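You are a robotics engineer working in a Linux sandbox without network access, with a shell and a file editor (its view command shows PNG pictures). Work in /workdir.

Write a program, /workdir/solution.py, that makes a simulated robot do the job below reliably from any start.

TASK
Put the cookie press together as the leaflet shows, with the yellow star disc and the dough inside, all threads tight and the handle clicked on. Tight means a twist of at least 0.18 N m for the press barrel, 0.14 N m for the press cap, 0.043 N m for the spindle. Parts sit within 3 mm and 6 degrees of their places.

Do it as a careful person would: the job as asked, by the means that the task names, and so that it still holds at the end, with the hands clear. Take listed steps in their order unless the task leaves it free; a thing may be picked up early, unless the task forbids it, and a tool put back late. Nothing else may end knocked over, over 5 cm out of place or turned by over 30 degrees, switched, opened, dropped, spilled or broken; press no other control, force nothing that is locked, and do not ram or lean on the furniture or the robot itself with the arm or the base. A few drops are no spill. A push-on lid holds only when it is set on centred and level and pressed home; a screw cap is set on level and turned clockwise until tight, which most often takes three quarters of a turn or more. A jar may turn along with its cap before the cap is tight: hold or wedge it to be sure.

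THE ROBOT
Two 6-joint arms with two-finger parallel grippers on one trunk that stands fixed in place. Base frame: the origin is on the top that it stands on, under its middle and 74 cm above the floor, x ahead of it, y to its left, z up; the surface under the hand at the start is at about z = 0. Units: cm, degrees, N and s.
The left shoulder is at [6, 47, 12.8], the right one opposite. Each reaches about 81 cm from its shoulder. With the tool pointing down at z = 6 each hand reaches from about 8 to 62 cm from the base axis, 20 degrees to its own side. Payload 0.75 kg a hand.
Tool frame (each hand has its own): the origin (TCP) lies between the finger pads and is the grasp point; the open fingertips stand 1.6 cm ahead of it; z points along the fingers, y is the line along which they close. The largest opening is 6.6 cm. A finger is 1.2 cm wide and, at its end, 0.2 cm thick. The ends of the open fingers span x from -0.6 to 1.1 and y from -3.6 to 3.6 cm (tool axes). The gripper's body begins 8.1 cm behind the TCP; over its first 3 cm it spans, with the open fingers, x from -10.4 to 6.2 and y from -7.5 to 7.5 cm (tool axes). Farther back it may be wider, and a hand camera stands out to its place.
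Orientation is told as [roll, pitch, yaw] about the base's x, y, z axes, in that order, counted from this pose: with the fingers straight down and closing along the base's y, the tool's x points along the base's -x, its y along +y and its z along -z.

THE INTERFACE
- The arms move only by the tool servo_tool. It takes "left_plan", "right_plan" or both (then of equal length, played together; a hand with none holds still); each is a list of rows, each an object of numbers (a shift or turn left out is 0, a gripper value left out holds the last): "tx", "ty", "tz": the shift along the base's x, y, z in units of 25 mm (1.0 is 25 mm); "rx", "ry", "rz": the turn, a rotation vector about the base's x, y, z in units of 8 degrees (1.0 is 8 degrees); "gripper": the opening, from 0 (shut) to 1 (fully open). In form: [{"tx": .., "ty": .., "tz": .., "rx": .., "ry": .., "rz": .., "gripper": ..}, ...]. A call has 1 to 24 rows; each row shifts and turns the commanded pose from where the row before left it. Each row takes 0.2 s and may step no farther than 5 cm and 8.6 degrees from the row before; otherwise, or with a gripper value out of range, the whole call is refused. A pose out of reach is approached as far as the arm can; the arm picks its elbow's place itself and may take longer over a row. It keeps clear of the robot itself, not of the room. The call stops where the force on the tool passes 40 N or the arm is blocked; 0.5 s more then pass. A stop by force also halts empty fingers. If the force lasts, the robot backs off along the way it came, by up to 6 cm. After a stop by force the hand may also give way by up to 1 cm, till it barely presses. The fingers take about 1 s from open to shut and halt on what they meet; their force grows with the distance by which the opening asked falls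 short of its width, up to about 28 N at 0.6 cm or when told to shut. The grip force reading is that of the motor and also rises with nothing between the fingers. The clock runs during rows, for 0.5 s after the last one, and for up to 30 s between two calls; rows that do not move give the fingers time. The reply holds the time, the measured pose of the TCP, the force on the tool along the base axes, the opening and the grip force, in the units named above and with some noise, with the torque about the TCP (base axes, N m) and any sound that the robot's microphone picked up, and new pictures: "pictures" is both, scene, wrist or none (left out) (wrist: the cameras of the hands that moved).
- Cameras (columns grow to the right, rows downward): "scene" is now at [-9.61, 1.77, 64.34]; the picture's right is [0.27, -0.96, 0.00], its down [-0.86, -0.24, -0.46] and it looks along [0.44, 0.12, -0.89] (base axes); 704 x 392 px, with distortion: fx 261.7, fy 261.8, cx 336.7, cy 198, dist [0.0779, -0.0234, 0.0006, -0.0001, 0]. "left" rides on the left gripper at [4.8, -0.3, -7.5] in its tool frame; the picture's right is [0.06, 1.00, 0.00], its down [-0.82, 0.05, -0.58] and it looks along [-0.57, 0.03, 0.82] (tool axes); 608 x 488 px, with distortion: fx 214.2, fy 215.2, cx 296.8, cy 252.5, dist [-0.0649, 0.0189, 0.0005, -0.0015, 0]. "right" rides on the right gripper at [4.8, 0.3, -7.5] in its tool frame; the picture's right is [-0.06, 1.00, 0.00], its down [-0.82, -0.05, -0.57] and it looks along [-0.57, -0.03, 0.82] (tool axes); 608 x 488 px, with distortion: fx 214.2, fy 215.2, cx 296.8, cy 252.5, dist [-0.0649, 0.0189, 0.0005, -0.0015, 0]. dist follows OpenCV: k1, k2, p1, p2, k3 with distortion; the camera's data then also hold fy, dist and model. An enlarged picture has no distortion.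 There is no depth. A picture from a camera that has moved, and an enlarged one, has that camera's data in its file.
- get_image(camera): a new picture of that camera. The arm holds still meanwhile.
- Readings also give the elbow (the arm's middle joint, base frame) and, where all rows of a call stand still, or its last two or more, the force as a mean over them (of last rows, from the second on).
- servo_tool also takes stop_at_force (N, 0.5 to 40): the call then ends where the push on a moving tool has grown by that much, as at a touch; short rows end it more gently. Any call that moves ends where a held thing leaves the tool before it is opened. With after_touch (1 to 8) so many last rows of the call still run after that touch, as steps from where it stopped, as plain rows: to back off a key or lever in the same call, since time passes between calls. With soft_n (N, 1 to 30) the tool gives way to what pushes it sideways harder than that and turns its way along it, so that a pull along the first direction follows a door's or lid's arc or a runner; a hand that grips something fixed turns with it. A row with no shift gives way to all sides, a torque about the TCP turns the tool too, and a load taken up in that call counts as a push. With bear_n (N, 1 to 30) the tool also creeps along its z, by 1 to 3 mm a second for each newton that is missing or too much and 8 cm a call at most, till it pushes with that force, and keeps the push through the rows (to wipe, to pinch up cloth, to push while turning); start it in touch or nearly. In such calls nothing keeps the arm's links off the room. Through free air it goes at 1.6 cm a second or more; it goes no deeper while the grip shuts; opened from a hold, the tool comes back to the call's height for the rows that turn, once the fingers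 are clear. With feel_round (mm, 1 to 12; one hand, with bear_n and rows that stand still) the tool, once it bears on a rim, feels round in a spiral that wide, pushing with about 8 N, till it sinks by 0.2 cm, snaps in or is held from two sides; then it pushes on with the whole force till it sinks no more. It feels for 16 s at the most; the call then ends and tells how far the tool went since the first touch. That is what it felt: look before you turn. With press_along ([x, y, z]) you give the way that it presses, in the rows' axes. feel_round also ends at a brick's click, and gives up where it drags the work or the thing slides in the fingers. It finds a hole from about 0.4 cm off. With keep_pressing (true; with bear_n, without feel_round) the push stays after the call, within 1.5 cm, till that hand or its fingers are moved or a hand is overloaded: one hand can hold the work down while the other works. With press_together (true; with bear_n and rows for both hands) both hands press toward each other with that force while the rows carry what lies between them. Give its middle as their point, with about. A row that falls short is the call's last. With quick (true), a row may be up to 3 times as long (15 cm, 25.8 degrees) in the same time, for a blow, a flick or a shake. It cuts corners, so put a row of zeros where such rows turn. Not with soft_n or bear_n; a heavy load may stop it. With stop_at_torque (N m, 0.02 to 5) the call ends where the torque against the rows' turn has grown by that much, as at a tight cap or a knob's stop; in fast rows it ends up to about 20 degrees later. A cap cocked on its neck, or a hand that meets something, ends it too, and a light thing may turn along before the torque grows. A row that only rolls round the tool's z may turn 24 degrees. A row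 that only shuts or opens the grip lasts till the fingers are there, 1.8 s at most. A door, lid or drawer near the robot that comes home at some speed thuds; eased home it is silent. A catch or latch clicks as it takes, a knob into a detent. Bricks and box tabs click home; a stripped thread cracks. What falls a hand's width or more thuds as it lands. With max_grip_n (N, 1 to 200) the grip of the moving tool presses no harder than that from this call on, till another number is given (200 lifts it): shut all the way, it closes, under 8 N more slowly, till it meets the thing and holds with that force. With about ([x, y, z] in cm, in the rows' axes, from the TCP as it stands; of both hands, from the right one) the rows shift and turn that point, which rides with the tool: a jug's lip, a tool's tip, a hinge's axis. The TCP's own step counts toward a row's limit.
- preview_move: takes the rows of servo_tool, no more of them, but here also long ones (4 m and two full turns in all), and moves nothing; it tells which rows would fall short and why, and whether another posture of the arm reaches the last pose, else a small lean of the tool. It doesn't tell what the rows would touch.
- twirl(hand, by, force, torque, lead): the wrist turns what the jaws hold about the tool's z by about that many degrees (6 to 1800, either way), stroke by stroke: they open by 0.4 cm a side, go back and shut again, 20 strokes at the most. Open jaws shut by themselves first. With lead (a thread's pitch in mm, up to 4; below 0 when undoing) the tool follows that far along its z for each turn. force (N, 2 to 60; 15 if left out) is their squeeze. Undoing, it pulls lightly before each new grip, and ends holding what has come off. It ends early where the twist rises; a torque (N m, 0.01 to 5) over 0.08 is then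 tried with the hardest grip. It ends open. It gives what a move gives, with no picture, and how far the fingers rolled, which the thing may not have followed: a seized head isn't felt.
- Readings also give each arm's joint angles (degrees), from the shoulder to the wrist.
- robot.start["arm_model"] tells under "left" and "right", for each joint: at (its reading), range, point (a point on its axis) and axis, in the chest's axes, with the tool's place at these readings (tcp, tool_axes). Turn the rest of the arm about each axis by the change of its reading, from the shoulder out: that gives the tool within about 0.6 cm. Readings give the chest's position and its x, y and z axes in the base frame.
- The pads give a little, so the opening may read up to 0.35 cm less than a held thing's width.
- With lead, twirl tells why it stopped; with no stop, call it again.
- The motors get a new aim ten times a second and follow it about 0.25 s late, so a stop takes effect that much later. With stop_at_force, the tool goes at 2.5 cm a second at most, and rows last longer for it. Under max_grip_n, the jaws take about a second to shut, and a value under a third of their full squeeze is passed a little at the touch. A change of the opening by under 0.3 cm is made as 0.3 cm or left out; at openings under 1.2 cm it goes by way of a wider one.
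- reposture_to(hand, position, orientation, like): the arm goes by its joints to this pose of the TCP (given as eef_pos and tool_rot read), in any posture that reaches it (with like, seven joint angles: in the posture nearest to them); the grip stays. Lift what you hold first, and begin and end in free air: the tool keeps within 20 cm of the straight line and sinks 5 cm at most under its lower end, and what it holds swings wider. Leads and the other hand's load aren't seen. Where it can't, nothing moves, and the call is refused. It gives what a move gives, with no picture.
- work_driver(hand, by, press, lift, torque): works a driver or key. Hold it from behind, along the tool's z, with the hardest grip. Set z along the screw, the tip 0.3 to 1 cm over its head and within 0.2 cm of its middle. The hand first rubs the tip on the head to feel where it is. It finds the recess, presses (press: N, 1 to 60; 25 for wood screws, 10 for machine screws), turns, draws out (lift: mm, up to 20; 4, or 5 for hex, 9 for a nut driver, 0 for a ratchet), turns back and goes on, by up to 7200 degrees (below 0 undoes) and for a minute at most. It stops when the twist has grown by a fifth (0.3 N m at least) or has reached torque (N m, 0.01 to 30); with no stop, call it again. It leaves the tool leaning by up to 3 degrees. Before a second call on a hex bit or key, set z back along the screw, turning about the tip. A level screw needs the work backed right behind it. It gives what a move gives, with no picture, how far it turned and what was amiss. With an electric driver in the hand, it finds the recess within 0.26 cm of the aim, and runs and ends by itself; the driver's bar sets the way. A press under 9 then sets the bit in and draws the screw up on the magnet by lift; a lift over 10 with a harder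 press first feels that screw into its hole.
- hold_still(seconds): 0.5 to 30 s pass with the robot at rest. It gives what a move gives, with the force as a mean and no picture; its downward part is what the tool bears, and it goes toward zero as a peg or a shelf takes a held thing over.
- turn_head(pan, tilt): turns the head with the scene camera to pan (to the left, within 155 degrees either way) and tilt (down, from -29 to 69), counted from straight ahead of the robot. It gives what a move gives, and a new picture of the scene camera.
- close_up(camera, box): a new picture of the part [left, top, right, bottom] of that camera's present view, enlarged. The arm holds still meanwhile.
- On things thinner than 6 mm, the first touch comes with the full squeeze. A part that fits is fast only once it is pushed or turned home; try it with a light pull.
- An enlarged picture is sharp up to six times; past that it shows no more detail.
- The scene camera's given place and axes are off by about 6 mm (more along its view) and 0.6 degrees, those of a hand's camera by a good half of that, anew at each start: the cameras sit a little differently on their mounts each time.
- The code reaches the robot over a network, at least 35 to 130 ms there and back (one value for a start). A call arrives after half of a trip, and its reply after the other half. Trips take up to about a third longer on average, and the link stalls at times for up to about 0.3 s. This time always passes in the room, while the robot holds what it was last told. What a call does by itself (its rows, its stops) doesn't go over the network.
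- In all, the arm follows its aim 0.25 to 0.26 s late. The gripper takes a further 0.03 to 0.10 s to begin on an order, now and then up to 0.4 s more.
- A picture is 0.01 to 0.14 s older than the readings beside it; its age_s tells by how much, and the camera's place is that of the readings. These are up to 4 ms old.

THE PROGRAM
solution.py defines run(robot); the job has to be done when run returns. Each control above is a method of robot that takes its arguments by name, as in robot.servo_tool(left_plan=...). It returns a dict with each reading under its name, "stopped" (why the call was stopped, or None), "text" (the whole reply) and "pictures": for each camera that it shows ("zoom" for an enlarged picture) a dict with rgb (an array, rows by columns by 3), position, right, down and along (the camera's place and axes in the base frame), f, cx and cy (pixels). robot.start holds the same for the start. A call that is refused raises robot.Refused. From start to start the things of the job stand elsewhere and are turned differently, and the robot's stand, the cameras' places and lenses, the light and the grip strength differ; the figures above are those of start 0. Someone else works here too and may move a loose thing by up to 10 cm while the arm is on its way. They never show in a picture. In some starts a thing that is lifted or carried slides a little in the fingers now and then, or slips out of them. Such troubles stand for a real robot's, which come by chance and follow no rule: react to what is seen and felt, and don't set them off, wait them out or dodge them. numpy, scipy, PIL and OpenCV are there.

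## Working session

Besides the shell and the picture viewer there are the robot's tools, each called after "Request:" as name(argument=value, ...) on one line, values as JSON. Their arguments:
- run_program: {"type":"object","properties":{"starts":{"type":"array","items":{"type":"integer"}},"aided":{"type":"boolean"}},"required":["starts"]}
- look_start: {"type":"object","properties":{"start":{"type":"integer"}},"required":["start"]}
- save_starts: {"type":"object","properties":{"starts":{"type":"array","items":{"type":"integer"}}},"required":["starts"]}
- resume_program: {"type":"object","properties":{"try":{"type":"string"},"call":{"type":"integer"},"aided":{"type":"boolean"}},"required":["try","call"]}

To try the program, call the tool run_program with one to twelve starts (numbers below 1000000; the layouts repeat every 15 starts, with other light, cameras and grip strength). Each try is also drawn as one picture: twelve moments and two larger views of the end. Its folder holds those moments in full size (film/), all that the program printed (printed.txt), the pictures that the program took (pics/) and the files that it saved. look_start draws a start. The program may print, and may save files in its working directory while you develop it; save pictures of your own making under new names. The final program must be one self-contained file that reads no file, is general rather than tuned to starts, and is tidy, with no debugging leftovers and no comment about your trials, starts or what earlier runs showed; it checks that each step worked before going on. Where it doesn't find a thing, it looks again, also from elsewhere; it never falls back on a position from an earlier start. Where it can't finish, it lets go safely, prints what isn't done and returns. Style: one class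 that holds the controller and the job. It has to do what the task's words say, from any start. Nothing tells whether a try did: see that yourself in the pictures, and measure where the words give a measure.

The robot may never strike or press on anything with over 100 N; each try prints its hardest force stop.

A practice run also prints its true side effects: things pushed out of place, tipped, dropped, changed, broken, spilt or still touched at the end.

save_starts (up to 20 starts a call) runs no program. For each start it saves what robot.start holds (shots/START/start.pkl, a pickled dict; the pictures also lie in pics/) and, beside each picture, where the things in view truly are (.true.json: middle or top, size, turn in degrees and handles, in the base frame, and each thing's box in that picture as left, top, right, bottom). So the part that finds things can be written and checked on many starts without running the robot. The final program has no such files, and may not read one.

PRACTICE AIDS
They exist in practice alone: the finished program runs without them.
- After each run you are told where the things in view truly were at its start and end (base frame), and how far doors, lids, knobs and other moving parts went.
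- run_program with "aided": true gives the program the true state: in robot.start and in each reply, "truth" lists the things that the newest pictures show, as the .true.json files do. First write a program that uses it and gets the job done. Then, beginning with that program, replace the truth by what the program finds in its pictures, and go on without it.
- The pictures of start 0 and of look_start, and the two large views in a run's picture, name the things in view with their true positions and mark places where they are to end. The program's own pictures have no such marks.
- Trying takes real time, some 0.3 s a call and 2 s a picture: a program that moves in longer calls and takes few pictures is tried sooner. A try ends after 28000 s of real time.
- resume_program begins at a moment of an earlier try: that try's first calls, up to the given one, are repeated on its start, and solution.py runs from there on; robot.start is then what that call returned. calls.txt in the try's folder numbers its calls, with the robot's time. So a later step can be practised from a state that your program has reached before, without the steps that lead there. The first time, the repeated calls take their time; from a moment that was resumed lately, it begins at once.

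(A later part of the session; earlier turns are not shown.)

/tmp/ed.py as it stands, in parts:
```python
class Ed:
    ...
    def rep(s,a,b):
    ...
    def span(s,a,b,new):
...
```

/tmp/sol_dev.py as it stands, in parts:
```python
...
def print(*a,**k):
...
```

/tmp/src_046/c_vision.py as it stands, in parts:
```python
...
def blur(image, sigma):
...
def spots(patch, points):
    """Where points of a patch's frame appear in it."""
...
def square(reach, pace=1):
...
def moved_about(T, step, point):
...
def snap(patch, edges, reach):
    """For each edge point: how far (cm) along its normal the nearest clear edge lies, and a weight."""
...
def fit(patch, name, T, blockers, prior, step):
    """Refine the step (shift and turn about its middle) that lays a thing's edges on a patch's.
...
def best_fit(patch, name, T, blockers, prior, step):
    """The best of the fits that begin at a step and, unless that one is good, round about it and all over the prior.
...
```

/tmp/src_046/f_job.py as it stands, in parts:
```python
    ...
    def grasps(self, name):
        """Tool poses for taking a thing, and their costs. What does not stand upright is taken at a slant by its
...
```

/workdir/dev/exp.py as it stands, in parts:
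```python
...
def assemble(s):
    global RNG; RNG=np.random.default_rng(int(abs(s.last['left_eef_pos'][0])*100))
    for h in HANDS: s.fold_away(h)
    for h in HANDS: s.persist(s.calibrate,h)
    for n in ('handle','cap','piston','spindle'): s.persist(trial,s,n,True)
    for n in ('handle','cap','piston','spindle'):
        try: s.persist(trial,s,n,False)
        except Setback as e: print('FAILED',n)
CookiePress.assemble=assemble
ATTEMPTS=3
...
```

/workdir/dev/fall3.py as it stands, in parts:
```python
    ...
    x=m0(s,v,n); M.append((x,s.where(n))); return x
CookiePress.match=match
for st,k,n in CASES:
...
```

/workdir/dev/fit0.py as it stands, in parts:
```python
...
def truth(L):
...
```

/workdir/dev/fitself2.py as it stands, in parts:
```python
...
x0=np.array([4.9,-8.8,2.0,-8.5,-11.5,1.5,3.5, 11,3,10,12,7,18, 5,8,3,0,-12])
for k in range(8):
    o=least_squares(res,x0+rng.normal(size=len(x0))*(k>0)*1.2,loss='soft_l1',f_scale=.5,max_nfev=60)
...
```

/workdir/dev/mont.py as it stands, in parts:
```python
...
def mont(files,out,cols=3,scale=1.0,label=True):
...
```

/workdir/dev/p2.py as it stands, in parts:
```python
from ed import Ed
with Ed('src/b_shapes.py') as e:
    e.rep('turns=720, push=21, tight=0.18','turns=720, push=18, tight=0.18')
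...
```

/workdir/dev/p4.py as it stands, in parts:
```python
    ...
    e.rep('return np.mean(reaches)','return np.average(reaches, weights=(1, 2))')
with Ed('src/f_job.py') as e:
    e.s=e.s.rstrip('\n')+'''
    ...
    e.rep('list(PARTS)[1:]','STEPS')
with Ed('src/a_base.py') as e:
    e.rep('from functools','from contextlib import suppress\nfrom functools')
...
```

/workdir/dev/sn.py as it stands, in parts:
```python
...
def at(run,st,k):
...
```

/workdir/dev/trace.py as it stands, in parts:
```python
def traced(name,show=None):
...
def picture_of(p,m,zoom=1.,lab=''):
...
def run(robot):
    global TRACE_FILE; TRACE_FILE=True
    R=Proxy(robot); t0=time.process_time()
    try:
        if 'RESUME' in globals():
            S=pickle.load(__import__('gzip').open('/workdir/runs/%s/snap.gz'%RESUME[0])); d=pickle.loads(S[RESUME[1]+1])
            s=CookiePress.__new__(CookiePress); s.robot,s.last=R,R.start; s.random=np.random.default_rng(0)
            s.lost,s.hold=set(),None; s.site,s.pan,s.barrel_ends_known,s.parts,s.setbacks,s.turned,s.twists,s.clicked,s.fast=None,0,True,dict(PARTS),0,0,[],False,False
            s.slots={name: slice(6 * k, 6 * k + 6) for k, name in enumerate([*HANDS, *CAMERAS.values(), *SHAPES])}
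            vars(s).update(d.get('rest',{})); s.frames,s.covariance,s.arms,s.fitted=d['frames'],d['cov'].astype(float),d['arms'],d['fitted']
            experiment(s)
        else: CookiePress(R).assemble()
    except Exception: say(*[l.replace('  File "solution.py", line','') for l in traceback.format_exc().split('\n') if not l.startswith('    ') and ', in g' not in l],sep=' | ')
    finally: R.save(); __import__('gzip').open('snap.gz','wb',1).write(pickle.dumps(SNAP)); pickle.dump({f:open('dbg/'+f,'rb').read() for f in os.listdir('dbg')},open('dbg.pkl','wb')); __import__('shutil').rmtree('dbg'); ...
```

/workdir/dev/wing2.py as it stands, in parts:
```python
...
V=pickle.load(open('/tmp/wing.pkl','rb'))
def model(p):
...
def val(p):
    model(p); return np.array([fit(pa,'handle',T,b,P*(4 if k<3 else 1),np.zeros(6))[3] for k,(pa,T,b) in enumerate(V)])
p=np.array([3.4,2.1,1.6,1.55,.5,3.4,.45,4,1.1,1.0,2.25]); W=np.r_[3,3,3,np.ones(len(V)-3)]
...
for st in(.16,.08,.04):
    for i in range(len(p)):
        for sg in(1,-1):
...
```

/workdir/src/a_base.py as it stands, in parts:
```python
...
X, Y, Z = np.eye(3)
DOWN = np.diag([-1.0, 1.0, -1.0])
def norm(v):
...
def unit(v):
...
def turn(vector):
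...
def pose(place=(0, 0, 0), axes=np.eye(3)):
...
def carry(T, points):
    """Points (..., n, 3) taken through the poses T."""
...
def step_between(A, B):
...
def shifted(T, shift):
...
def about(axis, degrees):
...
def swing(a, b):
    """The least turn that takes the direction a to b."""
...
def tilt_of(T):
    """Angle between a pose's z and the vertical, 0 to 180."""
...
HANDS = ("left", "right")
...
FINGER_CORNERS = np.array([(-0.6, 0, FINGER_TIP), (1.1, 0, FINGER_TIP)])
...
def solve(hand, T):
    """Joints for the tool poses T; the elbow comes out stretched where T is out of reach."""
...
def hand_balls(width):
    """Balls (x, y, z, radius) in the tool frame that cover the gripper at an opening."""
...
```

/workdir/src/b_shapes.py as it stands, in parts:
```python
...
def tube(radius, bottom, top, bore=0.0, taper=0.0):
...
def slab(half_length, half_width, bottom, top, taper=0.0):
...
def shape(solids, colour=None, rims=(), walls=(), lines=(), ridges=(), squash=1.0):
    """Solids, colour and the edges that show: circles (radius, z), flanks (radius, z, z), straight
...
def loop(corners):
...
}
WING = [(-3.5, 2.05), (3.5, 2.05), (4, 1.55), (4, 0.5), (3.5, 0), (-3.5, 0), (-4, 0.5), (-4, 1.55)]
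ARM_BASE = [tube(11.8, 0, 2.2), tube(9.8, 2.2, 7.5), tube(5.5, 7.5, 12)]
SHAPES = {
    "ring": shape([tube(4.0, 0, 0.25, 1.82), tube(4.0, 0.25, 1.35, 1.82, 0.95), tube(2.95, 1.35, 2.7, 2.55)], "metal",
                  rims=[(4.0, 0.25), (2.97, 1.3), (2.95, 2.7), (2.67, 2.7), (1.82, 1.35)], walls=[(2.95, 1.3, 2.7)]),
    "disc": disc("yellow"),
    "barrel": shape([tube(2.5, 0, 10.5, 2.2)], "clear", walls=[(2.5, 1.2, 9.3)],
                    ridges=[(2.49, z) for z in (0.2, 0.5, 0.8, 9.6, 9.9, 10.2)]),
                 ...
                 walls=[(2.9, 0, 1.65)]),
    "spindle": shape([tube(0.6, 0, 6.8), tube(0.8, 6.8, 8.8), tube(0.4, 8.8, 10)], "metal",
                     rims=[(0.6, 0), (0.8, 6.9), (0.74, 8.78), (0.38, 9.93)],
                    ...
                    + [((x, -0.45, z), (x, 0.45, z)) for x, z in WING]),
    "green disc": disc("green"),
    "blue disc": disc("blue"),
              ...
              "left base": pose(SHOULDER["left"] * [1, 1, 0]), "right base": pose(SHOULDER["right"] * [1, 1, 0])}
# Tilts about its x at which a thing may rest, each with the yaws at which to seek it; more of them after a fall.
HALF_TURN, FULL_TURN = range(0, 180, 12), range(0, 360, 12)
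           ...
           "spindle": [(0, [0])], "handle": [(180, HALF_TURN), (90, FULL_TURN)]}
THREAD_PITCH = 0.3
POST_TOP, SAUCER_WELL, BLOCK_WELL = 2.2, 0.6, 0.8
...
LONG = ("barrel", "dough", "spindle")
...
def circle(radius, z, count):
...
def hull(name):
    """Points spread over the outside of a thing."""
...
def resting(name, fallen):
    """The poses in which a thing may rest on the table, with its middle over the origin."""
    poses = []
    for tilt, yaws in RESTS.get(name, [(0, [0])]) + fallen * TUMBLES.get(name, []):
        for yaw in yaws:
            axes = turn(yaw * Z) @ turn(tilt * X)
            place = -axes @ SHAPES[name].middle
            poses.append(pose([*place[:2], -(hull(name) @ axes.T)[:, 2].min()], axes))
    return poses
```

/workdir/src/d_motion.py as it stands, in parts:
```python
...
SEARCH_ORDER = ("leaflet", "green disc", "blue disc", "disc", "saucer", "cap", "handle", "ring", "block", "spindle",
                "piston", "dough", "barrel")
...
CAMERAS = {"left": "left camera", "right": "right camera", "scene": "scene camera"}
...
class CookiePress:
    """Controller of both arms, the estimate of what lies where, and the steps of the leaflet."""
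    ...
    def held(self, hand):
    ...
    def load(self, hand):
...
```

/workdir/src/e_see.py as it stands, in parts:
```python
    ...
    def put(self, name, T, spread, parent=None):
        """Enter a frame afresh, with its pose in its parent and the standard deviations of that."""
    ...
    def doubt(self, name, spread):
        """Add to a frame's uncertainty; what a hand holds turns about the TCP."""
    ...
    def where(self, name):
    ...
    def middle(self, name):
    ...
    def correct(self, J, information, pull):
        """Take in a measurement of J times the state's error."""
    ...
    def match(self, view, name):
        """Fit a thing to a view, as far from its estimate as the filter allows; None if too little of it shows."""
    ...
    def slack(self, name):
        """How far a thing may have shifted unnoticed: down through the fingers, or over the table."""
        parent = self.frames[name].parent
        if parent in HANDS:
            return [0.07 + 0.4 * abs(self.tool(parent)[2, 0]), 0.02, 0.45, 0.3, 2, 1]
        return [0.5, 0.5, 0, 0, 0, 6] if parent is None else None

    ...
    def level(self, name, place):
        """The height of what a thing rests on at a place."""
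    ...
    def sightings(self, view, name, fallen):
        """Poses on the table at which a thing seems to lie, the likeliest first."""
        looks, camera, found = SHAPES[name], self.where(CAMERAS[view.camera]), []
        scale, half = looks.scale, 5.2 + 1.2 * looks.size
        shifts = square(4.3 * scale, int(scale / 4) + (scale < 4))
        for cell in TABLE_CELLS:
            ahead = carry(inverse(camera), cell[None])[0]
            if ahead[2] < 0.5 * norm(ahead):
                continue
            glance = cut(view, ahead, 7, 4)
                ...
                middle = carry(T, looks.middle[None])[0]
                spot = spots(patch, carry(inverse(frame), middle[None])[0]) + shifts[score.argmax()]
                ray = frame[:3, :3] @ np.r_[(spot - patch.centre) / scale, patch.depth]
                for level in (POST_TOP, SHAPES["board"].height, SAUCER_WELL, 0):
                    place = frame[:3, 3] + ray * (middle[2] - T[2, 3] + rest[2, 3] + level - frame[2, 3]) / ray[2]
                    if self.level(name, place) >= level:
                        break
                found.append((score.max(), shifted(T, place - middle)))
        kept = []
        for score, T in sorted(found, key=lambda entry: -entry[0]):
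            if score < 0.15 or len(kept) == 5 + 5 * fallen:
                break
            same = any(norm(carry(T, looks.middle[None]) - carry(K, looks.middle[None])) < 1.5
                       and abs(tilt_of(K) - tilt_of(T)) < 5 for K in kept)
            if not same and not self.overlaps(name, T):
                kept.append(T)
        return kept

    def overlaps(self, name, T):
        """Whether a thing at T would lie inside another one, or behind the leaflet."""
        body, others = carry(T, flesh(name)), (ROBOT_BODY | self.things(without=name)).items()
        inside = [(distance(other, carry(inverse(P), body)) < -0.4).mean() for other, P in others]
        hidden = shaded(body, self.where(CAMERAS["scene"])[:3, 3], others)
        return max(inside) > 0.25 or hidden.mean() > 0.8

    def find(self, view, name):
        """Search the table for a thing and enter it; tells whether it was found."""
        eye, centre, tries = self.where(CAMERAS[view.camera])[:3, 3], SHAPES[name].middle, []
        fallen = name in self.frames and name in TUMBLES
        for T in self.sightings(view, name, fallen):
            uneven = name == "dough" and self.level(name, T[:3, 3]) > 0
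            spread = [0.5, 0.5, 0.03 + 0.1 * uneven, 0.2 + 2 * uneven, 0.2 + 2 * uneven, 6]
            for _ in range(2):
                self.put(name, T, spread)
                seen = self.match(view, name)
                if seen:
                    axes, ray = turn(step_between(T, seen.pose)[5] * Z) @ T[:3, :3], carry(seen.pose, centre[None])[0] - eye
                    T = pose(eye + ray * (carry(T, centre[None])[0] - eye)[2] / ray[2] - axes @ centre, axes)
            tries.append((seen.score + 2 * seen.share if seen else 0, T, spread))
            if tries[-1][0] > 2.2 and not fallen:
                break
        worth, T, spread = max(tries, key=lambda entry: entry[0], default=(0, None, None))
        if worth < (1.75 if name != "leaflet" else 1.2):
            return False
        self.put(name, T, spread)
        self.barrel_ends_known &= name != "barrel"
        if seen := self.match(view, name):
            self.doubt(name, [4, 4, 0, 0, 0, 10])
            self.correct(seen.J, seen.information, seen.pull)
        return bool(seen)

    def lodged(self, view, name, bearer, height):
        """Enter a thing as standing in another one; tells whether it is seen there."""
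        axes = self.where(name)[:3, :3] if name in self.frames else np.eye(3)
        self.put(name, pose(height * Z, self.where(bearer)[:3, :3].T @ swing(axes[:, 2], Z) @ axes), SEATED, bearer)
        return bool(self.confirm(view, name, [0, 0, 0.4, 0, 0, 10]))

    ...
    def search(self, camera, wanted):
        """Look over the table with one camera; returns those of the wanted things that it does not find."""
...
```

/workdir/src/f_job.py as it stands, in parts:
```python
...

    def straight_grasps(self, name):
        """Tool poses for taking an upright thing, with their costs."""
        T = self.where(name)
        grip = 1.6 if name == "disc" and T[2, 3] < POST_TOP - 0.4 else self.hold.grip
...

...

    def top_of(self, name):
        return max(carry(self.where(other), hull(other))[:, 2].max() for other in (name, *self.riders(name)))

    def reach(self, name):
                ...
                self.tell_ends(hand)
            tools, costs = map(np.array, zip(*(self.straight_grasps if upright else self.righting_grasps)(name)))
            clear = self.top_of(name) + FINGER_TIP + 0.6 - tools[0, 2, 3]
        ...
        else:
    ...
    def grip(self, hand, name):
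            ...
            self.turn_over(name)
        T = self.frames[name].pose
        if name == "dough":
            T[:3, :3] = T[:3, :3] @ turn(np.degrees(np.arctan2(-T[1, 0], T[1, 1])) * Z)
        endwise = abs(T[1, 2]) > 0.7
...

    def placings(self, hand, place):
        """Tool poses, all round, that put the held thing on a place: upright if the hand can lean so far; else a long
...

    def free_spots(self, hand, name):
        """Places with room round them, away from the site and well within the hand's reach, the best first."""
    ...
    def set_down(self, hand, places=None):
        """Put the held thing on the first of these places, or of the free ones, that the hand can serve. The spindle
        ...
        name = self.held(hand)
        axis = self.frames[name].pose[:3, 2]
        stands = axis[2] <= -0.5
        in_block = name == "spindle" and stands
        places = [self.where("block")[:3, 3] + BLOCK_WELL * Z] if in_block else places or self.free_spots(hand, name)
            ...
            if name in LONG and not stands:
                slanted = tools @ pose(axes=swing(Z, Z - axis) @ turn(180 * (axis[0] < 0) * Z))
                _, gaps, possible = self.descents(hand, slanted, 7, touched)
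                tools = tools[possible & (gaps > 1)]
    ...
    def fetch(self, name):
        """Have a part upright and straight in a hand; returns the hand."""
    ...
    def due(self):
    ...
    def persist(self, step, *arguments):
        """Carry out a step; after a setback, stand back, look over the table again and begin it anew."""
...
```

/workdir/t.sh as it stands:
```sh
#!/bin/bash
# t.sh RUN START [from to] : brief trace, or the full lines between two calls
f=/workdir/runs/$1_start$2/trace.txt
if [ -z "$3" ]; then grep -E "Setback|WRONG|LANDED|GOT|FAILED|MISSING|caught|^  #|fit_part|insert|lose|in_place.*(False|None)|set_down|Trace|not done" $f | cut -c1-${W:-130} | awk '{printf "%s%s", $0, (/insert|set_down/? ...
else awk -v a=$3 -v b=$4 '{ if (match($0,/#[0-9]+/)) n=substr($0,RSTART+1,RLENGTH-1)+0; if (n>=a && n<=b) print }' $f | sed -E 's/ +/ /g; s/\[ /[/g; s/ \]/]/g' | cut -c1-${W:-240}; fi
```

```bash
cd /workdir/dev; cat > wing3.py <<'EOF'
exec(open('wing2.py').read().split("p=np.array")[0])
from mont import mont
exec(open('trace.py').read().split("def picture_of")[1].split("match0=")[0].join(["def picture_of",""]))
p=np.array([3.4,2.1,1.6,1.55,.45,3.4,.45,4,1.0,1.0,2.0]); model(p); ims=[]
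for k in (0,1,4,5,6,10):
    pa,T,b=V[k]; r=fit(pa,'handle',T,b,P*4,np.zeros(6)); T=moved_about(T,r[0],carry(T,SHAPES['handle'].middle[None])[0])
    ims.append(picture_of(pa,[('handle',T,b)],480,'%.2f'%r[3]))
mont(ims,'/workdir/pics/m.png',3,1)
EOF
python3 wing3.py
```

```text
(no output)
```

View /workdir/pics/m.png

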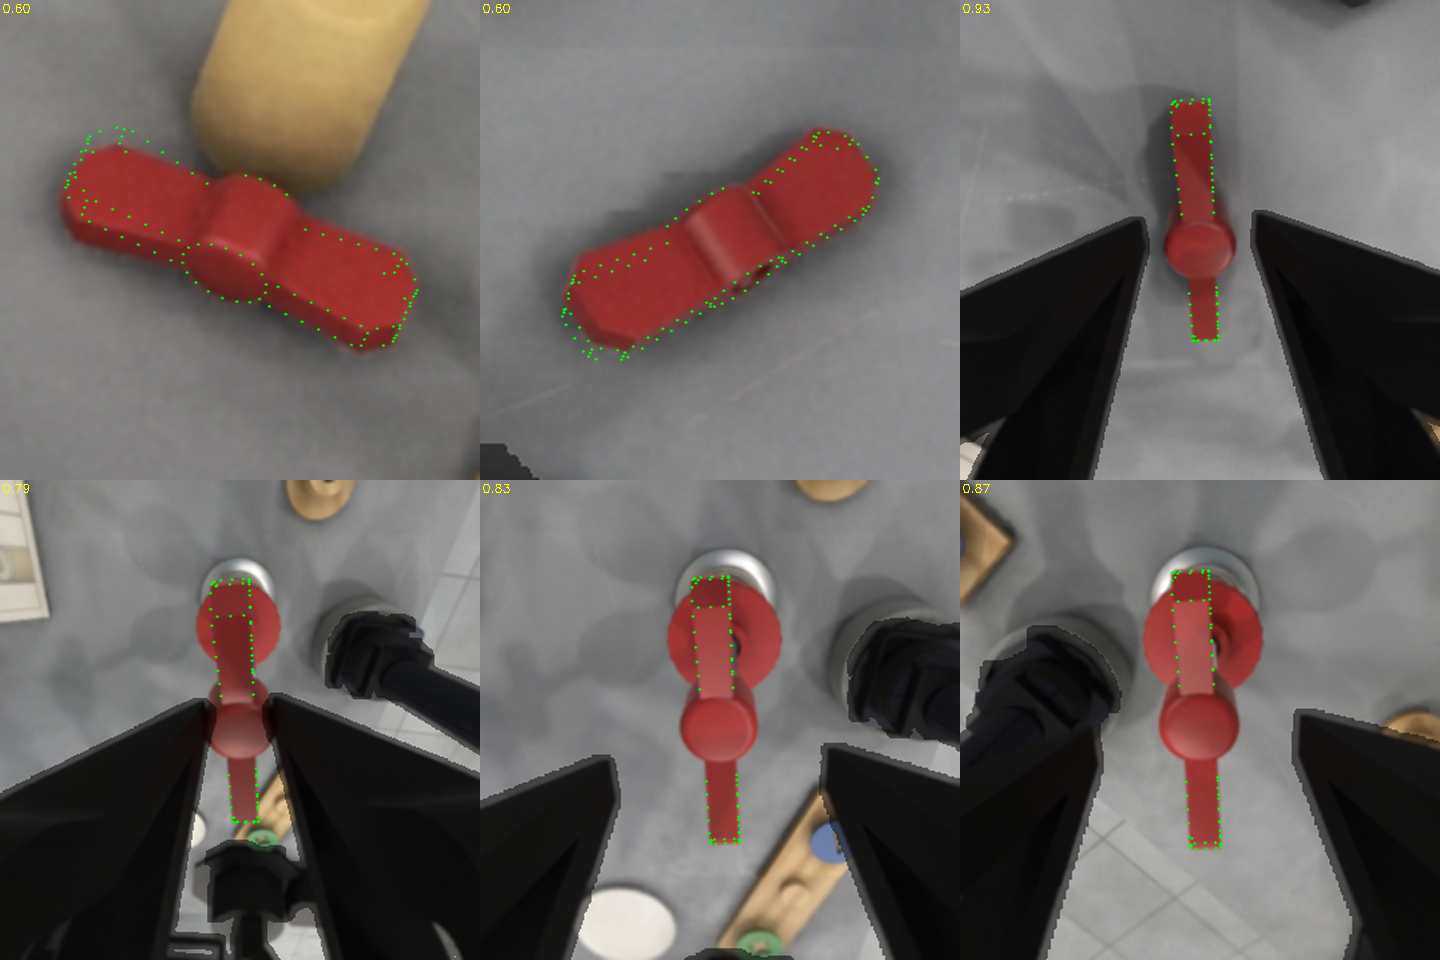

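```bash
cd /workdir/dev; python3 - <<'EOF'
s=open('wing2.py').read()
s=s.replace("fit(pa,'handle',T,b,P*(4 if k<3 else 1),np.zeros(6))[3]","fit(pa,'handle',T,b,P*(4 if k<3 else 1),np.zeros(6))[3]")
s=s.replace("p=np.array([3.4","""L=np.diag(np.square([.3,.3,.3,6,6,3]))
for k in range(3):
    pa,T,b=V[k]; r=best_fit(pa,'handle',T,b,L,np.zeros(6)); V[k]=(pa,moved_about(T,r[0],carry(T,SHAPES['handle'].middle[None])[0]),b); print(r[0].round(1),r[3])
print(np.array([fit(pa,'handle',T,b,P,np.zeros(6))[3] for k,(pa,T,b) in enumerate(V)]).round(2))
p=np.array([3.4""").replace("range(len(p))","range(8)")
exec(s)
EOF
```

```text
[-0.   0.   0.   2.9  2.3 -1. ] 0.612983053739813
[-0.1  0.1 -0.   4.9  0.5  1.9] 0.6232970872232455
[ 0.1 -0.1  0.  -1.8 -9.5  2.7] 0.7129354199993165
[0.6  0.56 0.7  0.79 0.76 0.69 0.75 0.78 0.77 0.79 0.75 0.76 0.73 0.78 0.73 0.81 0.77 0.79 0.82 0.77 0.73 0.78 0.79]
0.6985713129074893
[3.4  2.26 1.92 1.71 0.34 3.4  0.45 4.   1.1  1.   2.25] 0.7339383320028584
[3.4  2.26 1.84 1.71 0.34 3.4  0.45 4.   1.1  1.   2.25] 0.7349657083811454
[3.4  2.26 1.84 1.71 0.34 3.4  0.45 4.   1.1  1.   2.25] 0.7349657083811454
[0.57 0.53 0.77 0.8  0.72 0.71 0.79 0.82 0.79 0.78 0.78 0.83 0.72 0.86 0.73 0.75 0.79 0.79 0.82 0.83 0.73 0.85 0.8 ]
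```

```bash
cd /workdir/dev; cat > wing4.py <<'EOF'
from sn import *
from scipy.optimize import least_squares
V=pickle.load(open('/tmp/wing.pkl','rb')); K=[0,1,2,3,7,11,15,19]
def sil(pa,T,p):
    a,top,hub,c,d,e,w,b0,b1=p
    W=[(0.9,b0),(e,b1),(4,d),(4,c),(a,top),(0.9,hub)]
    n=len(pa.image); im=np.zeros((n*4,n*4),np.uint8)
    for pts in [np.array([(s*x,y,z) for x,z in W for y in(-w,w)]) for s in(-1,1)]+[np.vstack([circle(1.1,0,24),circle(1.1,2.1,24),circle(.92,2.3,24)])]:
        u=(spots(pa,carry(T,pts))+.5)*4-.5; cv2.fillConvexPoly(im,cv2.convexHull((u*16).astype(np.int32)),255,cv2.LINE_8,4)
    return blur(cv2.resize(im,(n,n),interpolation=cv2.INTER_AREA)/255.,1.5)
def mask(pa):
    r=np.log(pa.image[...,0]+.02)-np.log(pa.image[...,1]+.02); return blur((r>.6)*1.,1.5)
M=[mask(V[k][0]) for k in K]
mid=SHAPES['handle'].middle
def res(x):
    o=[]
    for i,k in enumerate(K):
        pa,T,b=V[k]; st=x[9+6*i:15+6*i]*[1,1,1,15,15,15]
        o.append(((sil(pa,moved_about(T,st,carry(T,mid[None])[0]),x[:9])-M[i])*pa.free)[::2,::2].ravel()); o.append(st*[0,0,1,*[.02 if k<3 else .5]*3])
    return np.concatenate(o)
x=np.r_[3.4,2.2,1.7,1.6,.45,3.4,.45,0,0,np.zeros(6*len(K))]
for it in range(9):
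    r=res(x); J=np.array([(res(x+.04*d)-r)/.04 for d in np.eye(len(x))]).T; x=x-np.linalg.solve(J.T@J+3*np.eye(len(x)),J.T@r)
print((r**2).sum(),x[:9].round(2)); print((x[9:27].reshape(-1,6)*[1,1,1,15,15,15]).round(1))
EOF
time python3 wing4.py
```

```text
243.64338962925535 [3.31 2.4  2.07 1.87 0.57 3.34 0.46 0.16 0.07]
[[ -0.1   0.2   0.5 -14.1   4.3  -3. ]
 [  0.2   0.    1.2   3.3 -11.2   4.9]
 [  0.2  -0.    1.4   0.8  -9.4   3.9]]
real	0m6.173s
user	0m6.516s
sys	0m1.004s
```

```bash
cd /workdir/dev; python3 - <<'EOF'
from ed import Ed
import glob
f=[x for x in ('src/a_base.py','src/b_shapes.py') if 'WING =' in open('/workdir/'+x).read()][0]
with Ed(f) as e:
    e.span("WING = [","ARM_BASE =","""WING = [(0.9, 0), (3.4, 0), (4, 0.4), (4, 1.73), (3.4, 2.26), (0.9, 1.85)]
WINGS = [[(side * x, y, z) for x, z in WING] for side in (-1, 1) for y in (-0.45, 0.45)]
SPINDLE = [tube(0.6, 0, 6.8), tube(0.8, 6.8, 8.8), tube(0.4, 8.8, 10)]
""")
    e.span('''    "spindle": shape(''','''    "green disc":''','''    "spindle": shape(SPINDLE, "metal", rims=[(0.6, 0), (0.8, 6.9), (0.74, 8.78), (0.38, 9.93)],
                     walls=[(0.6, 0, 6.8), (0.8, 6.8, 8.8), (0.4, 8.8, 10)]),
    "spindle's thread": shape(SPINDLE, "clear", ridges=[(0.3, z) for z in np.arange(0.3, 6.8, 0.7)]),
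    "handle": shape([tube(1.1, 0, 2.3), slab(3.8, 0.45, 0, 1.85)], "red", rims=[(1.1, 0), (1.0, 2.25)], walls=[(1.1, 0, 2.1)],
                    lines=[edge for face in WINGS for edge in loop(face)] + [*zip(*WINGS[:2]), *zip(*WINGS[2:])]),
''')
    e.span("# Tilts about its x","THREAD_PITCH","""# Turns from upright in which a thing may rest, each with the yaws at which to seek it; more of them after a fall.
HALF_TURN, FULL_TURN, UPRIGHT = range(0, 180, 12), range(0, 360, 12), (0 * X, [0])
RESTS = {"leaflet": [(0 * X, range(-130, -49, 8))], "barrel": [UPRIGHT, (90 * X, HALF_TURN)],
         "dough": [UPRIGHT, (90 * X, HALF_TURN)], "spindle's thread": [(88 * X, FULL_TURN)], "handle": [(0 * X, HALF_TURN)]}
TUMBLES = {"piston": [(180 * X, [0]), (129 * X, FULL_TURN[::2]), (90 * X, FULL_TURN[::2])],
           "cap": [(180 * X, [0]), (90 * X, FULL_TURN[::2])], "spindle": [],
           "handle": [(180 * X, HALF_TURN), ((90, -7, 7), FULL_TURN), ((90, 7, -7), FULL_TURN)]}
""")
    e.rep("RESTS.get(name, [(0, [0])])","RESTS.get(name, [UPRIGHT])")
    e.rep("turn(yaw * Z) @ turn(tilt * X)","turn(yaw * Z) @ turn(tilt)")
with Ed('src/e_see.py') as e:
    e.rep('''        """Poses on the table at which a thing seems to lie, the likeliest first."""''','''        """Poses on the table at which a thing seems to lie, each with its score, the likeliest first."""''')
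    e.span("        kept = []\n","    def overlaps","""        kept = []
        for score, T in sorted(found, key=itemgetter(0), reverse=True):
            if score < 0.15 or len(kept) == 5 + 5 * fallen:
                break
            same = any(norm(carry(T, looks.middle[None]) - carry(K, looks.middle[None])) < 1.5
                       and norm(K[2, :3] - T[2, :3]) < 0.1 and K[:3, 2] @ T[:3, 2] > -0.8 for _, K in kept)
            if not same and not self.overlaps(name, T):
                kept.append((score, T))
        return kept

""")
    e.span("    def find(","    def lodged",'''    def find(self, view, name):
        """Search the table for a thing and enter it; tells whether it was found."""
        eye, centre, tries = self.where(CAMERAS[view.camera])[:3, 3], SHAPES[name].middle, []
        fallen = name in self.frames and name in TUMBLES
        leads = [(0, T) for _, T in self.sightings(view, name, fallen)]
        if name == "spindle":
            leads += self.sightings(view, "spindle's thread", False)
        for score, T in leads:
            uneven = 3 * bool(score) + (name == "dough" and self.level(name, T[:3, 3]) > 0)
            spread = [0.5, 0.5, 0.03 + 0.1 * uneven, 0.2 + 2 * uneven, 0.2 + 2 * uneven, 6]
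            for _ in range(2):
                self.put(name, T, spread)
                seen = self.match(view, name)
                if seen:
                    axes, ray = turn(step_between(T, seen.pose)[5] * Z) @ T[:3, :3], carry(seen.pose, centre[None])[0] - eye
                    T = pose(eye + ray * (carry(T, centre[None])[0] - eye)[2] / ray[2] - axes @ centre, axes)
            worth = (score or seen.score) + 2 * seen.share if seen else 0
            if worth > (1.75 if name != "leaflet" else 1.2):
                tries.append((worth + 0.25 * (fallen and tilt_of(T) < 5), T, spread))
            if worth > 2.2 and not fallen:
                break
        if not tries:
            return False
        self.put(name, *max(tries, key=itemgetter(0))[1:])
        self.barrel_ends_known &= name != "barrel"
        if seen := self.match(view, name):
            self.doubt(name, [4, 4, 0, 0, 0, 10])
            self.correct(seen.J, seen.information, seen.pull)
        return bool(seen)

''')
EOF
cat ed.py; sed -i 's/^    vars(s).update(x.get(.rest.,{}))$/    new=s.slots; vars(s).update(x.get("rest",{})); old,s.slots=s.slots,new\n    ii=[np.r_[tuple(d[n] for n in old)] for d in(old,new)]; C=np.zeros((6*len(new),)*2); C[np.ix_(ii[1],ii[1])]=x["cov"][np.ix_(ii[0],ii[0])]; x["cov"]=C/' sn.py
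sed -i "s/^CookiePress.match=match/CookiePress.match=match\nsg=CookiePress.sightings\ndef sight(s,v,n,f):\n    r=sg(s,v,n,f)\n    if 'thread' in n: print(np.round([a for a,_ in r],2))\n    return r\nCookiePress.sightings=sight/" fall3.py; python3 fall3.py handle spindle
```

```text
class Ed:
    def __init__(s,p): s.p='/workdir/'+p; s.s=open(s.p).read()
    def __enter__(s): return s
    def __exit__(s,t,*a):
        if t is None: open(s.p,'w').write(s.s)
    def rep(s,a,b):
        assert s.s.count(a)>=1,'NOT FOUND: '+a[:80]
        s.s=s.s.replace(a,b)
    def span(s,a,b,new):
        i=s.s.index(a); j=s.s.index(b,i+1) if b else len(s.s); s.s=s.s[:i]+new+s.s[j:]
[0.78 0.76 0.75 0.71 0.69]
40 296 spindle 88 True [ 0.5  0.3 -0.2] 91 21s | t0 d54 0.44/0.47/89 t0 d53 0.41/0.47/89 t0 d51 0.28/0.70/89 t88 d3 0.32/0.63/85 t88 d0 0.35/0.68/88
[0.79 0.76 0.68 0.67 0.67]
41 317 spindle 88 True [-0.1  0.  -0.3] 93 21s | t0 d33 0.38/0.54/84 t0 d23 0.34/0.48/82 t0 d55 0.27/0.58/91 t88 d0 0.36/0.77/87 t88 d3 0.31/0.60/89
42 238 handle 90 True [ 0.2  0.1 -0. ] 90 25s | t90 d0 0.55/0.75/106 t90 d0 0.47/0.67/109 t90 d1 0.25/0.55/113 t90 d1 0.27/0.52/112 t0 d1 0.38/0.48/107
[0.75 0.71 0.71 0.66 0.66]
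42 350 spindle 0 True [ 0.2 -0.1 -0. ] 0 21s | t0 d39 0.46/0.53/89 t0 d0 0.42/0.82/88 t0 d24 0.36/0.54/88 t0 d39 0.41/0.57/89 t0 d6 0.31/0.51/86 t0 d31 0.28/0.52/89 t0 d9 0.32/0.49/88 t0 d49 0.28/0.53/91
43 243 handle 90 True [-0.4  0.1 -0. ] 90 24s | t90 d0 0.61/0.59/127 t90 d0 0.52/0.60/114 t90 d1 0.39/0.53/115 t90 d1 0.48/0.53/128
[0.79 0.76 0.74 0.73 0.7 ]
43 357 spindle 74 True [ 0.  -0.2 -0.9] 86 21s | t0 d45 0.36/0.55/89 t0 d31 0.32/0.51/90 t0 d44 0.33/0.63/90 t0 d31 0.32/0.51/90 t0 d43 0.33/0.78/91 t88 d1 0.29/0.74/71 t88 d1 0.12/0.65/75
43 516 handle 90 True [-0.5  0.1 -0. ] 90 21s | t90 d0 0.62/0.66/127 t90 d1 0.55/0.57/113 t90 d1 0.49/0.54/130 t90 d1 0.44/0.54/113 t90 d2 0.51/0.47/128
```

```bash
cd /workdir/dev; python3 - <<'EOF'
from ed import Ed
with Ed('src/e_see.py') as e:
    e.rep("""            leads += self.sightings(view, "spindle's thread", False)
""","""            leads = [(0, T) for _, T in leads if fallen and norm(T[:3, 3] - self.where(name)[:3, 3]) < 14]
            leads += self.sightings(view, "spindle's thread", False)
""")
    e.rep("""if worth > (1.75 if name != "leaflet" else 1.2):""","""if worth > (1.75 - 0.04 * self.setbacks if name != "leaflet" else 1.2):""")
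    e.rep('''down through the fingers, or over the table."""''','''down through the fingers, or over the table, where it
        may lean on something after a fall."""''')
    e.rep("""        return [0.5, 0.5, 0, 0, 0, 6] if parent is None else None""","""        lean = 6 * (self.setbacks > 0 and name == self.due())
        return [0.5, 0.5, lean / 15, lean, lean, 6] if parent is None else None""")
with Ed('src/f_job.py') as e:
    e.span("    def straight_grasps(","    def top_of",'''    def straight_grasps(self, name, T):
        """Tool poses for taking an upright thing at T, with their costs."""
        grip = 1.6 if name == "disc" and T[2, 3] < POST_TOP - 0.4 else self.hold.grip
        leans = [0 * Y, 15 * Y, -15 * Y, 30 * Y, -30 * Y] + [10 * X, -10 * X] * (name == "handle")
        for yaw, lean in product((-10, 0, 10, 170, 180, 190) if name == "handle" else range(0, 360, 10), leans):
            pivot = pose((grip - 1 + norm(lean) / 75) * Z, turn(yaw * Z) @ turn(lean) @ DOWN)
            yield T @ pivot @ pose(-Z), 6 * lean.any() + norm(lean) / 10 + (name == "handle" and yaw % 180 != 0)

    def righting_grasps(self, name, T):
        """The same for a thing that is not upright. It is taken at a slant, so that leaning the hand the other way turns it
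        by a quarter turn; failing that in any way, to be laid down anew. The handle's wings allow little slant."""
        way = T[:3, 0] if name == "handle" else T[:3, 2]
        on_head = way[2] < -0.94
        yaws = FULL_TURN if on_head else (0, 180) if name == "dough" else (0,)
        holds = [(self.hold.grip, lean, abs(lean - 45) / 8) for lean in (45, 37, 53) if name != "handle"]
        for aside, lean in product((0, -2, 2) if name in LONG else (0,), (0, -15, 15) + (-35, -50) * (name != "handle")):
            holds.append((SHAPES[name].middle[2] + aside, lean, 30 + abs(aside) + abs(lean) / 10))
        for (height, lean, cost), yaw, flip in product(holds, yaws, (0, 180)):
            centre, heading = carry(T, height * Z[None])[0] + 0.2 * Z, np.degrees(np.arctan2(way[1], way[0])) + yaw
            tool = pose(centre, turn(heading * Z) @ turn(lean * Y) @ turn((180 - flip) * Z) @ DOWN)
            tool = tool if name in ("barrel", "dough") else tool @ pose((-0.25, 0, -1))
            lowest = carry(tool, FINGER_CORNERS)[:, 2].min() - self.level(name, centre)
            yield shifted(tool, max(0.25 - lowest, 0) * Z), cost + abs(flip - 180 * on_head) / (20 if on_head else 90)

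''')
    e.rep("self.righting_grasps)(name)))","self.righting_grasps)(name, self.where(name))))")
    e.rep("""            tools, costs = map(np.array, zip(*(self.straight_grasps if upright else self.righting_grasps)(name, self.where(name))))
""","""            grasps = self.straight_grasps if upright else self.righting_grasps
            tools, costs = map(np.array, zip(*grasps(name, self.where(name))))
""")
    e.span("    def placings(","    def free_spots",'''    def stands(self, name):
        """Whether the hand can lean far enough to set a held thing upright."""
        return self.frames[name].pose[2, 2] <= -0.5 and (name != "spindle" or self.frames[name].pose[:3, 3] @ self.frames[name].pose[:3, 2] < -6)

    def placings(self, hand, place):
        """Tool poses, all round, that put the held thing on a place: upright if the hand can lean so far; else a long
        thing on its side, and a short one as nearly upright as it gets, to tip over from there."""
        name = self.held(hand)
        T = self.frames[name].pose
        up, middle, points = T[:3, 2], carry(T, SHAPES[name].middle[None])[0], carry(T, hull(name))
        if not self.stands(name):
            aside = 1.45 * Y if name == "handle" else 3.7 * X
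            up = unit(-Z + (up * up[2] if name in LONG else np.copysign(aside, up)))
            points = np.vstack([points, *(ball[:3] - (ball[3] + 1.2) * up for ball in hand_balls(0) if ball[3] > 2)])
        foot = middle - up * ((middle - points) @ up).max()
        axes = about(Z, np.arange(0, 360, 10)) @ DOWN @ swing(up, -Z)
        return pose(place - axes @ foot, axes)

''')
    e.rep('''        return self.frames[name].pose[2, 2] <= -0.5 and (name != "spindle" or self.frames[name].pose[:3, 3] @ self.frames[name].pose[:3, 2] < -6)
''','''        T = self.frames[name].pose
        return T[2, 2] <= -0.5 and (name != "spindle" or -T[:3, 3] @ T[:3, 2] > 6)
''')
    e.rep('''"""Whether the hand can lean far enough to set a held thing upright."""''','''"""Whether a thing is so held that it can be set upright."""''')
    e.rep("""        axis = self.frames[name].pose[:3, 2]
        stands = axis[2] <= -0.5
""","""        stands = self.stands(name)
""")
    e.rep("""                slanted = tools @ pose(axes=swing(Z, Z - axis) @ turn(180 * (axis[0] < 0) * Z))
""","""                slanted = np.array([next(self.righting_grasps(name, T))[0] for T in tools @ self.frames[name].pose])
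""")
EOF
cd ..; cat mkx.sh; python3 - <<'EOF'
import re
s=open('/workdir/dev/exp.py').read()
s=s.replace("""    for n in ('handle','cap','piston','spindle'): s.persist(trial,s,n,True)
    for n in ('handle','cap','piston','spindle'):
        try: s.persist(trial,s,n,False)
        except Setback as e: print('FAILED',n)
""","""    for n in ('spindle','handle','cap'):
        s.due=lambda:n
        try: s.persist(trial,s,n,[1])
        except Setback as e: print('FAILED',n)
        del s.due
""")
open('/workdir/dev/exp.py','w').write(s)
EOF
grep -n "trial" -A8 dev/exp.py | head -30; W=150 ./t.sh 047 42 | head -30
```

```text
#!/bin/bash
cd /workdir; cat src/*.py dev/harness.py dev/trace.py dev/exp.py > solution.py; python3 -m pyflakes solution.py 2>/dev/null | head; python3 -c "import solution"
17:def trial(s,n,drop):
18-    s.prepare() if not hasattr(s,'prep') else 0; s.prep=1
19-    h=s.fetch(n); print('GOT',n)
20-    if not drop: return s.set_down(h)
21-    s.inject=1
22-    with suppress(Setback): s.approach(h,s.placings(h,s.where('ring')[:3,3]+(PARTS[n].rim+.2)*Z),np.zeros(36),1.3,('ring',))
23-def assemble(s):
24-    global RNG; RNG=np.random.default_rng(int(abs(s.last['left_eef_pos'][0])*100))
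25-    for h in HANDS: s.fold_away(h)
--
29:        try: s.persist(trial,s,n,[1])
30-        except Setback as e: print('FAILED',n)
31-        del s.due
32-CookiePress.assemble=assemble
33-ATTEMPTS=3
34-def survey(s):
35-    missing=[name for name in SEARCH_ORDER]
36-    if s.pan!=0: s.face(0)
37-    missing=s.search('scene',missing)
#140 set_down(right)   #193 set_down(left)   GOT handle
  #227 servo_tool: heard: thud
#227 lose(handle)  
LANDED handle [25.8, -16.8, 1.1] 90
MISSING [('handle', [25.8, -16.8, 1.1], 90)]
GOT cap
  #262 servo_tool: heard: thud
#262 lose(cap)  
LANDED cap [2.2, -9.1, 1.3] 180
MISSING [('handle', [25.8, -16.8, 1.1], 90)]
GOT piston
#304 lose(piston)  
LANDED piston [19.4, -1.5, 1.4] 0
MISSING [('handle', [25.8, -16.8, 1.1], 90)]
GOT spindle
  #339 servo_tool: heard: thud
#339 lose(spindle)  
LANDED spindle [14.9, -5.8, 5.0] 0
MISSING [('handle', [25.8, -16.8, 1.1], 90)]
Setback: no hand can get at the handle.
MISSING [('handle', [25.8, -16.8, 1.1], 90)]
Setback: no hand can get at the handle.
MISSING [('handle', [25.8, -16.8, 1.1], 90)]
Setback: no hand can get at the handle.
FAILED handle
MISSING [('handle', [25.8, -16.8, 1.1], 90)]
#428 set_down(right)   MISSING [('handle', [25.8, -16.8, 1.1], 90)]
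#492 set_down(right)   MISSING [('handle', [25.8, -16.8, 1.1], 90)]
#548 set_down(right)   MISSING [('handle', [25.8, -16.8, 1.1], 90)]
#598 set_down(right)   MISSING [('handle', [25.8, -16.8, 1.1], 90)]
```

```bash
cd /workdir/dev; python3 - <<'EOF'
from ed import Ed
with Ed('dev/trace.py') as e:
    e.span("            S=pickle.load(","            experiment(s)","""            def snap(run,k): return pickle.loads(pickle.load(__import__('gzip').open('/workdir/runs/%s/snap.gz'%run))[k+1])
            d=min((snap(*r) for r in RESUME),key=lambda d:abs(d['last']['time_s']-R.start['time_s'])+norm(np.subtract(d['last']['left_eef_pos'],R.start['left_eef_pos'])))
            s=CookiePress.__new__(CookiePress); s.robot,s.last=R,R.start
            vars(s).update(d['rest']); s.frames,s.arms,s.fitted=d['frames'],d['arms'],d['fitted']
            old,s.slots=s.slots,{name: slice(6 * k, 6 * k + 6) for k, name in enumerate([*HANDS, *CAMERAS.values(), *SHAPES])}
            ii=[np.r_[tuple(x[n] for n in old)] for x in(old,s.slots)]; s.covariance=np.zeros((6*len(s.slots),)*2); s.covariance[np.ix_(ii[1],ii[1])]=d['cov'][np.ix_(ii[0],ii[0])]
""")
from sn import *
for st,k in((40,296),(41,317),(42,350),(43,357)):
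    s=at('047',str(st),k); print(st,s.index,s.fn,s.lost,s.last['time_s'])
EOF
cp exp.py exp_drop.py; cat > exp.py <<'EOF'
RESUME=[]
def trial(s,n):
    h=s.fetch(n); print('GOT',n); s.set_down(h)
def experiment(s):
    for n in ('handle','cap','spindle'):
        if s.robot.truth.get(n,{'tilt':0})['tilt']<5 and n!='spindle' and n not in s.lost and tilt_of(s.where(n))<5: continue
        CookiePress.due=lambda s:n
        try: s.persist(trial,s,n)
        except Setback as e: print('FAILED',n)
ATTEMPTS=4
def survey(s):
    s.setbacks=max(s.setbacks,1)
    missing=s.search('scene',list(SEARCH_ORDER))
    if missing: print('MISSING',[(n,s.robot.truth[n]['centre'],s.robot.truth[n]['tilt']) for n in missing])
CookiePress.survey=survey; traced('survey',show_survey)
EOF
```

```text
40 292 search {'spindle'} 313.8
41 313 search {'spindle'} 298.8
42 346 search {'spindle', 'handle'} 393.5
43 353 search {'spindle', 'handle'} 385.4
```

```bash
cd /workdir; sed -i "s/^RESUME=\[\]/RESUME=[('047_start40',291),('047_start41',312),('047_start42',345),('047_start43',352)]/" dev/exp.py; ./mkx.sh; ls runs | tail -4
```

```text
047_start40
047_start41
047_start42
047_start43
```

Request:
resume_program(try="047_start42", call=345, aided=true)

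```text
start 42: the program ran to its end; ended at 927 s after 469 calls; force stops 0; side effects: press spindle is still touched; picture: runs/048_start42/film.png
truly, at the start (base frame, cm): press foot ring middle [14.5, 7.1, 1.4], turned 143.0 degrees; star disc middle [1.4, 20.5, 2.4], turned -83.0 degrees; dough log middle [17.6, -4.1, 3.6], turned -143.0 degrees; piston middle [29.7, 3.3, 1.4], turned 79.0 degrees; press barrel middle [14.6, 21.3, 2.5], turned -79.0 degrees; press cap middle [1.2, -25.3, 1.3], turned 18.0 degrees; spindle middle [19.2, -24.5, 5.8], turned -64.0 degrees; press handle middle [16.4, -14.2, 1.2], turned -4.0 degrees; leaflet middle [47.6, -13.9, 13.3], turned -81.0 degrees; spindle block middle [19.2, -24.5, 1.8], turned -64.0 degrees; dough saucer middle [20.5, 33.0, 0.4], turned -90.0 degrees; flower disc middle [3.1, 28.1, 2.4], turned -103.0 degrees; ribbon disc middle [-0.3, 12.9, 2.4], turned -63.0 degrees; disc board middle [1.4, 20.5, 1.1], turned -103.0 degrees
truly, at the end (base frame, cm): press foot ring middle [11.3, -1.6, 1.4], turned 135.0 degrees; star disc middle [1.4, 20.5, 2.4], turned -83.0 degrees; dough log middle [29.7, -18.2, 3.6], turned -163.0 degrees; piston middle [19.4, -1.5, 1.4], turned 62.0 degrees; press barrel middle [14.6, 21.3, 2.5], turned -79.0 degrees; press cap middle [3.9, -21.7, 1.3], turned 86.0 degrees; spindle middle [19.1, -24.3, 9.9], turned -57.0 degrees; press handle middle [25.8, -16.8, 1.1], turned 62.0 degrees; spindle block middle [19.1, -24.5, 1.8], turned -64.0 degrees; leaflet middle [47.6, -13.9, 13.3], turned -81.0 degrees; dough saucer middle [20.5, 33.0, 0.4], turned -90.0 degrees; flower disc middle [3.1, 28.1, 2.4], turned -103.0 degrees; disc board middle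 [1.4, 20.5, 1.1], turned -103.0 degrees; ribbon disc middle [-0.3, 12.9, 2.4], turned -63.0 degrees
Traceback (most recent call last): |  1958, in run |  1969, in experiment |  1792, in persist |  1964, in trial |  1490, in set_down | TypeError: can't multiply sequence by non-int of type 'numpy.bool' | 
cpu 144 calls 470
```

Request:
resume_program(try="047_start40", call=291, aided=true)

```text
start 40: the program ran to its end; ended at 508 s after 159 calls; force stops 0; side effects: press cap is still touched; picture: runs/049_start40/film.png
truly, at the start (base frame, cm): press foot ring middle [31.9, 3.7, 1.4], turned 92.0 degrees; star disc middle [5.1, 18.8, 2.4], turned -75.0 degrees; dough log middle [21.5, 32.0, 2.0], turned 46.0 degrees; piston middle [3.8, -10.1, 1.4], turned -27.0 degrees; press barrel middle [14.4, -3.5, 2.5], turned 91.0 degrees; press cap middle [16.2, -30.1, 1.3], turned 85.0 degrees; spindle middle [22.5, -21.1, 5.8], turned -92.0 degrees; press handle middle [5.3, -25.9, 1.2], turned 138.0 degrees; spindle block middle [22.5, -21.1, 1.8], turned -92.0 degrees; leaflet middle [39.4, -33.7, 13.3], turned -86.0 degrees; dough saucer middle [29.7, 23.0, 0.4], turned -124.0 degrees; flower disc middle [5.8, 26.6, 2.4], turned -95.0 degrees; ribbon disc middle [4.3, 11.0, 2.4], turned -55.0 degrees; disc board middle [5.1, 18.8, 1.1], turned -95.0 degrees
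truly, at the end (base frame, cm): press foot ring middle [22.8, -2.2, 1.4], turned 82.0 degrees; star disc middle [5.1, 18.8, 2.4], turned -75.0 degrees; dough log middle [21.5, 32.0, 2.0], turned 46.0 degrees; piston middle [7.4, -7.0, 1.4], turned -33.0 degrees; press barrel middle [14.4, -3.5, 2.5], turned 91.0 degrees; press cap middle [24.1, -38.3, 4.2], turned -145.0 degrees; spindle middle [32.9, -8.7, 0.7], turned 147.0 degrees; press handle middle [4.0, -18.9, 1.2], turned 156.0 degrees; leaflet middle [39.4, -33.7, 13.3], turned -86.0 degrees; spindle block middle [22.5, -21.1, 1.8], turned -92.0 degrees; flower disc middle [5.8, 26.6, 2.4], turned -95.0 degrees; dough saucer middle [29.7, 23.0, 0.4], turned -124.0 degrees; disc board middle [5.1, 18.8, 1.1], turned -95.0 degrees
cpu 57 calls 160
```

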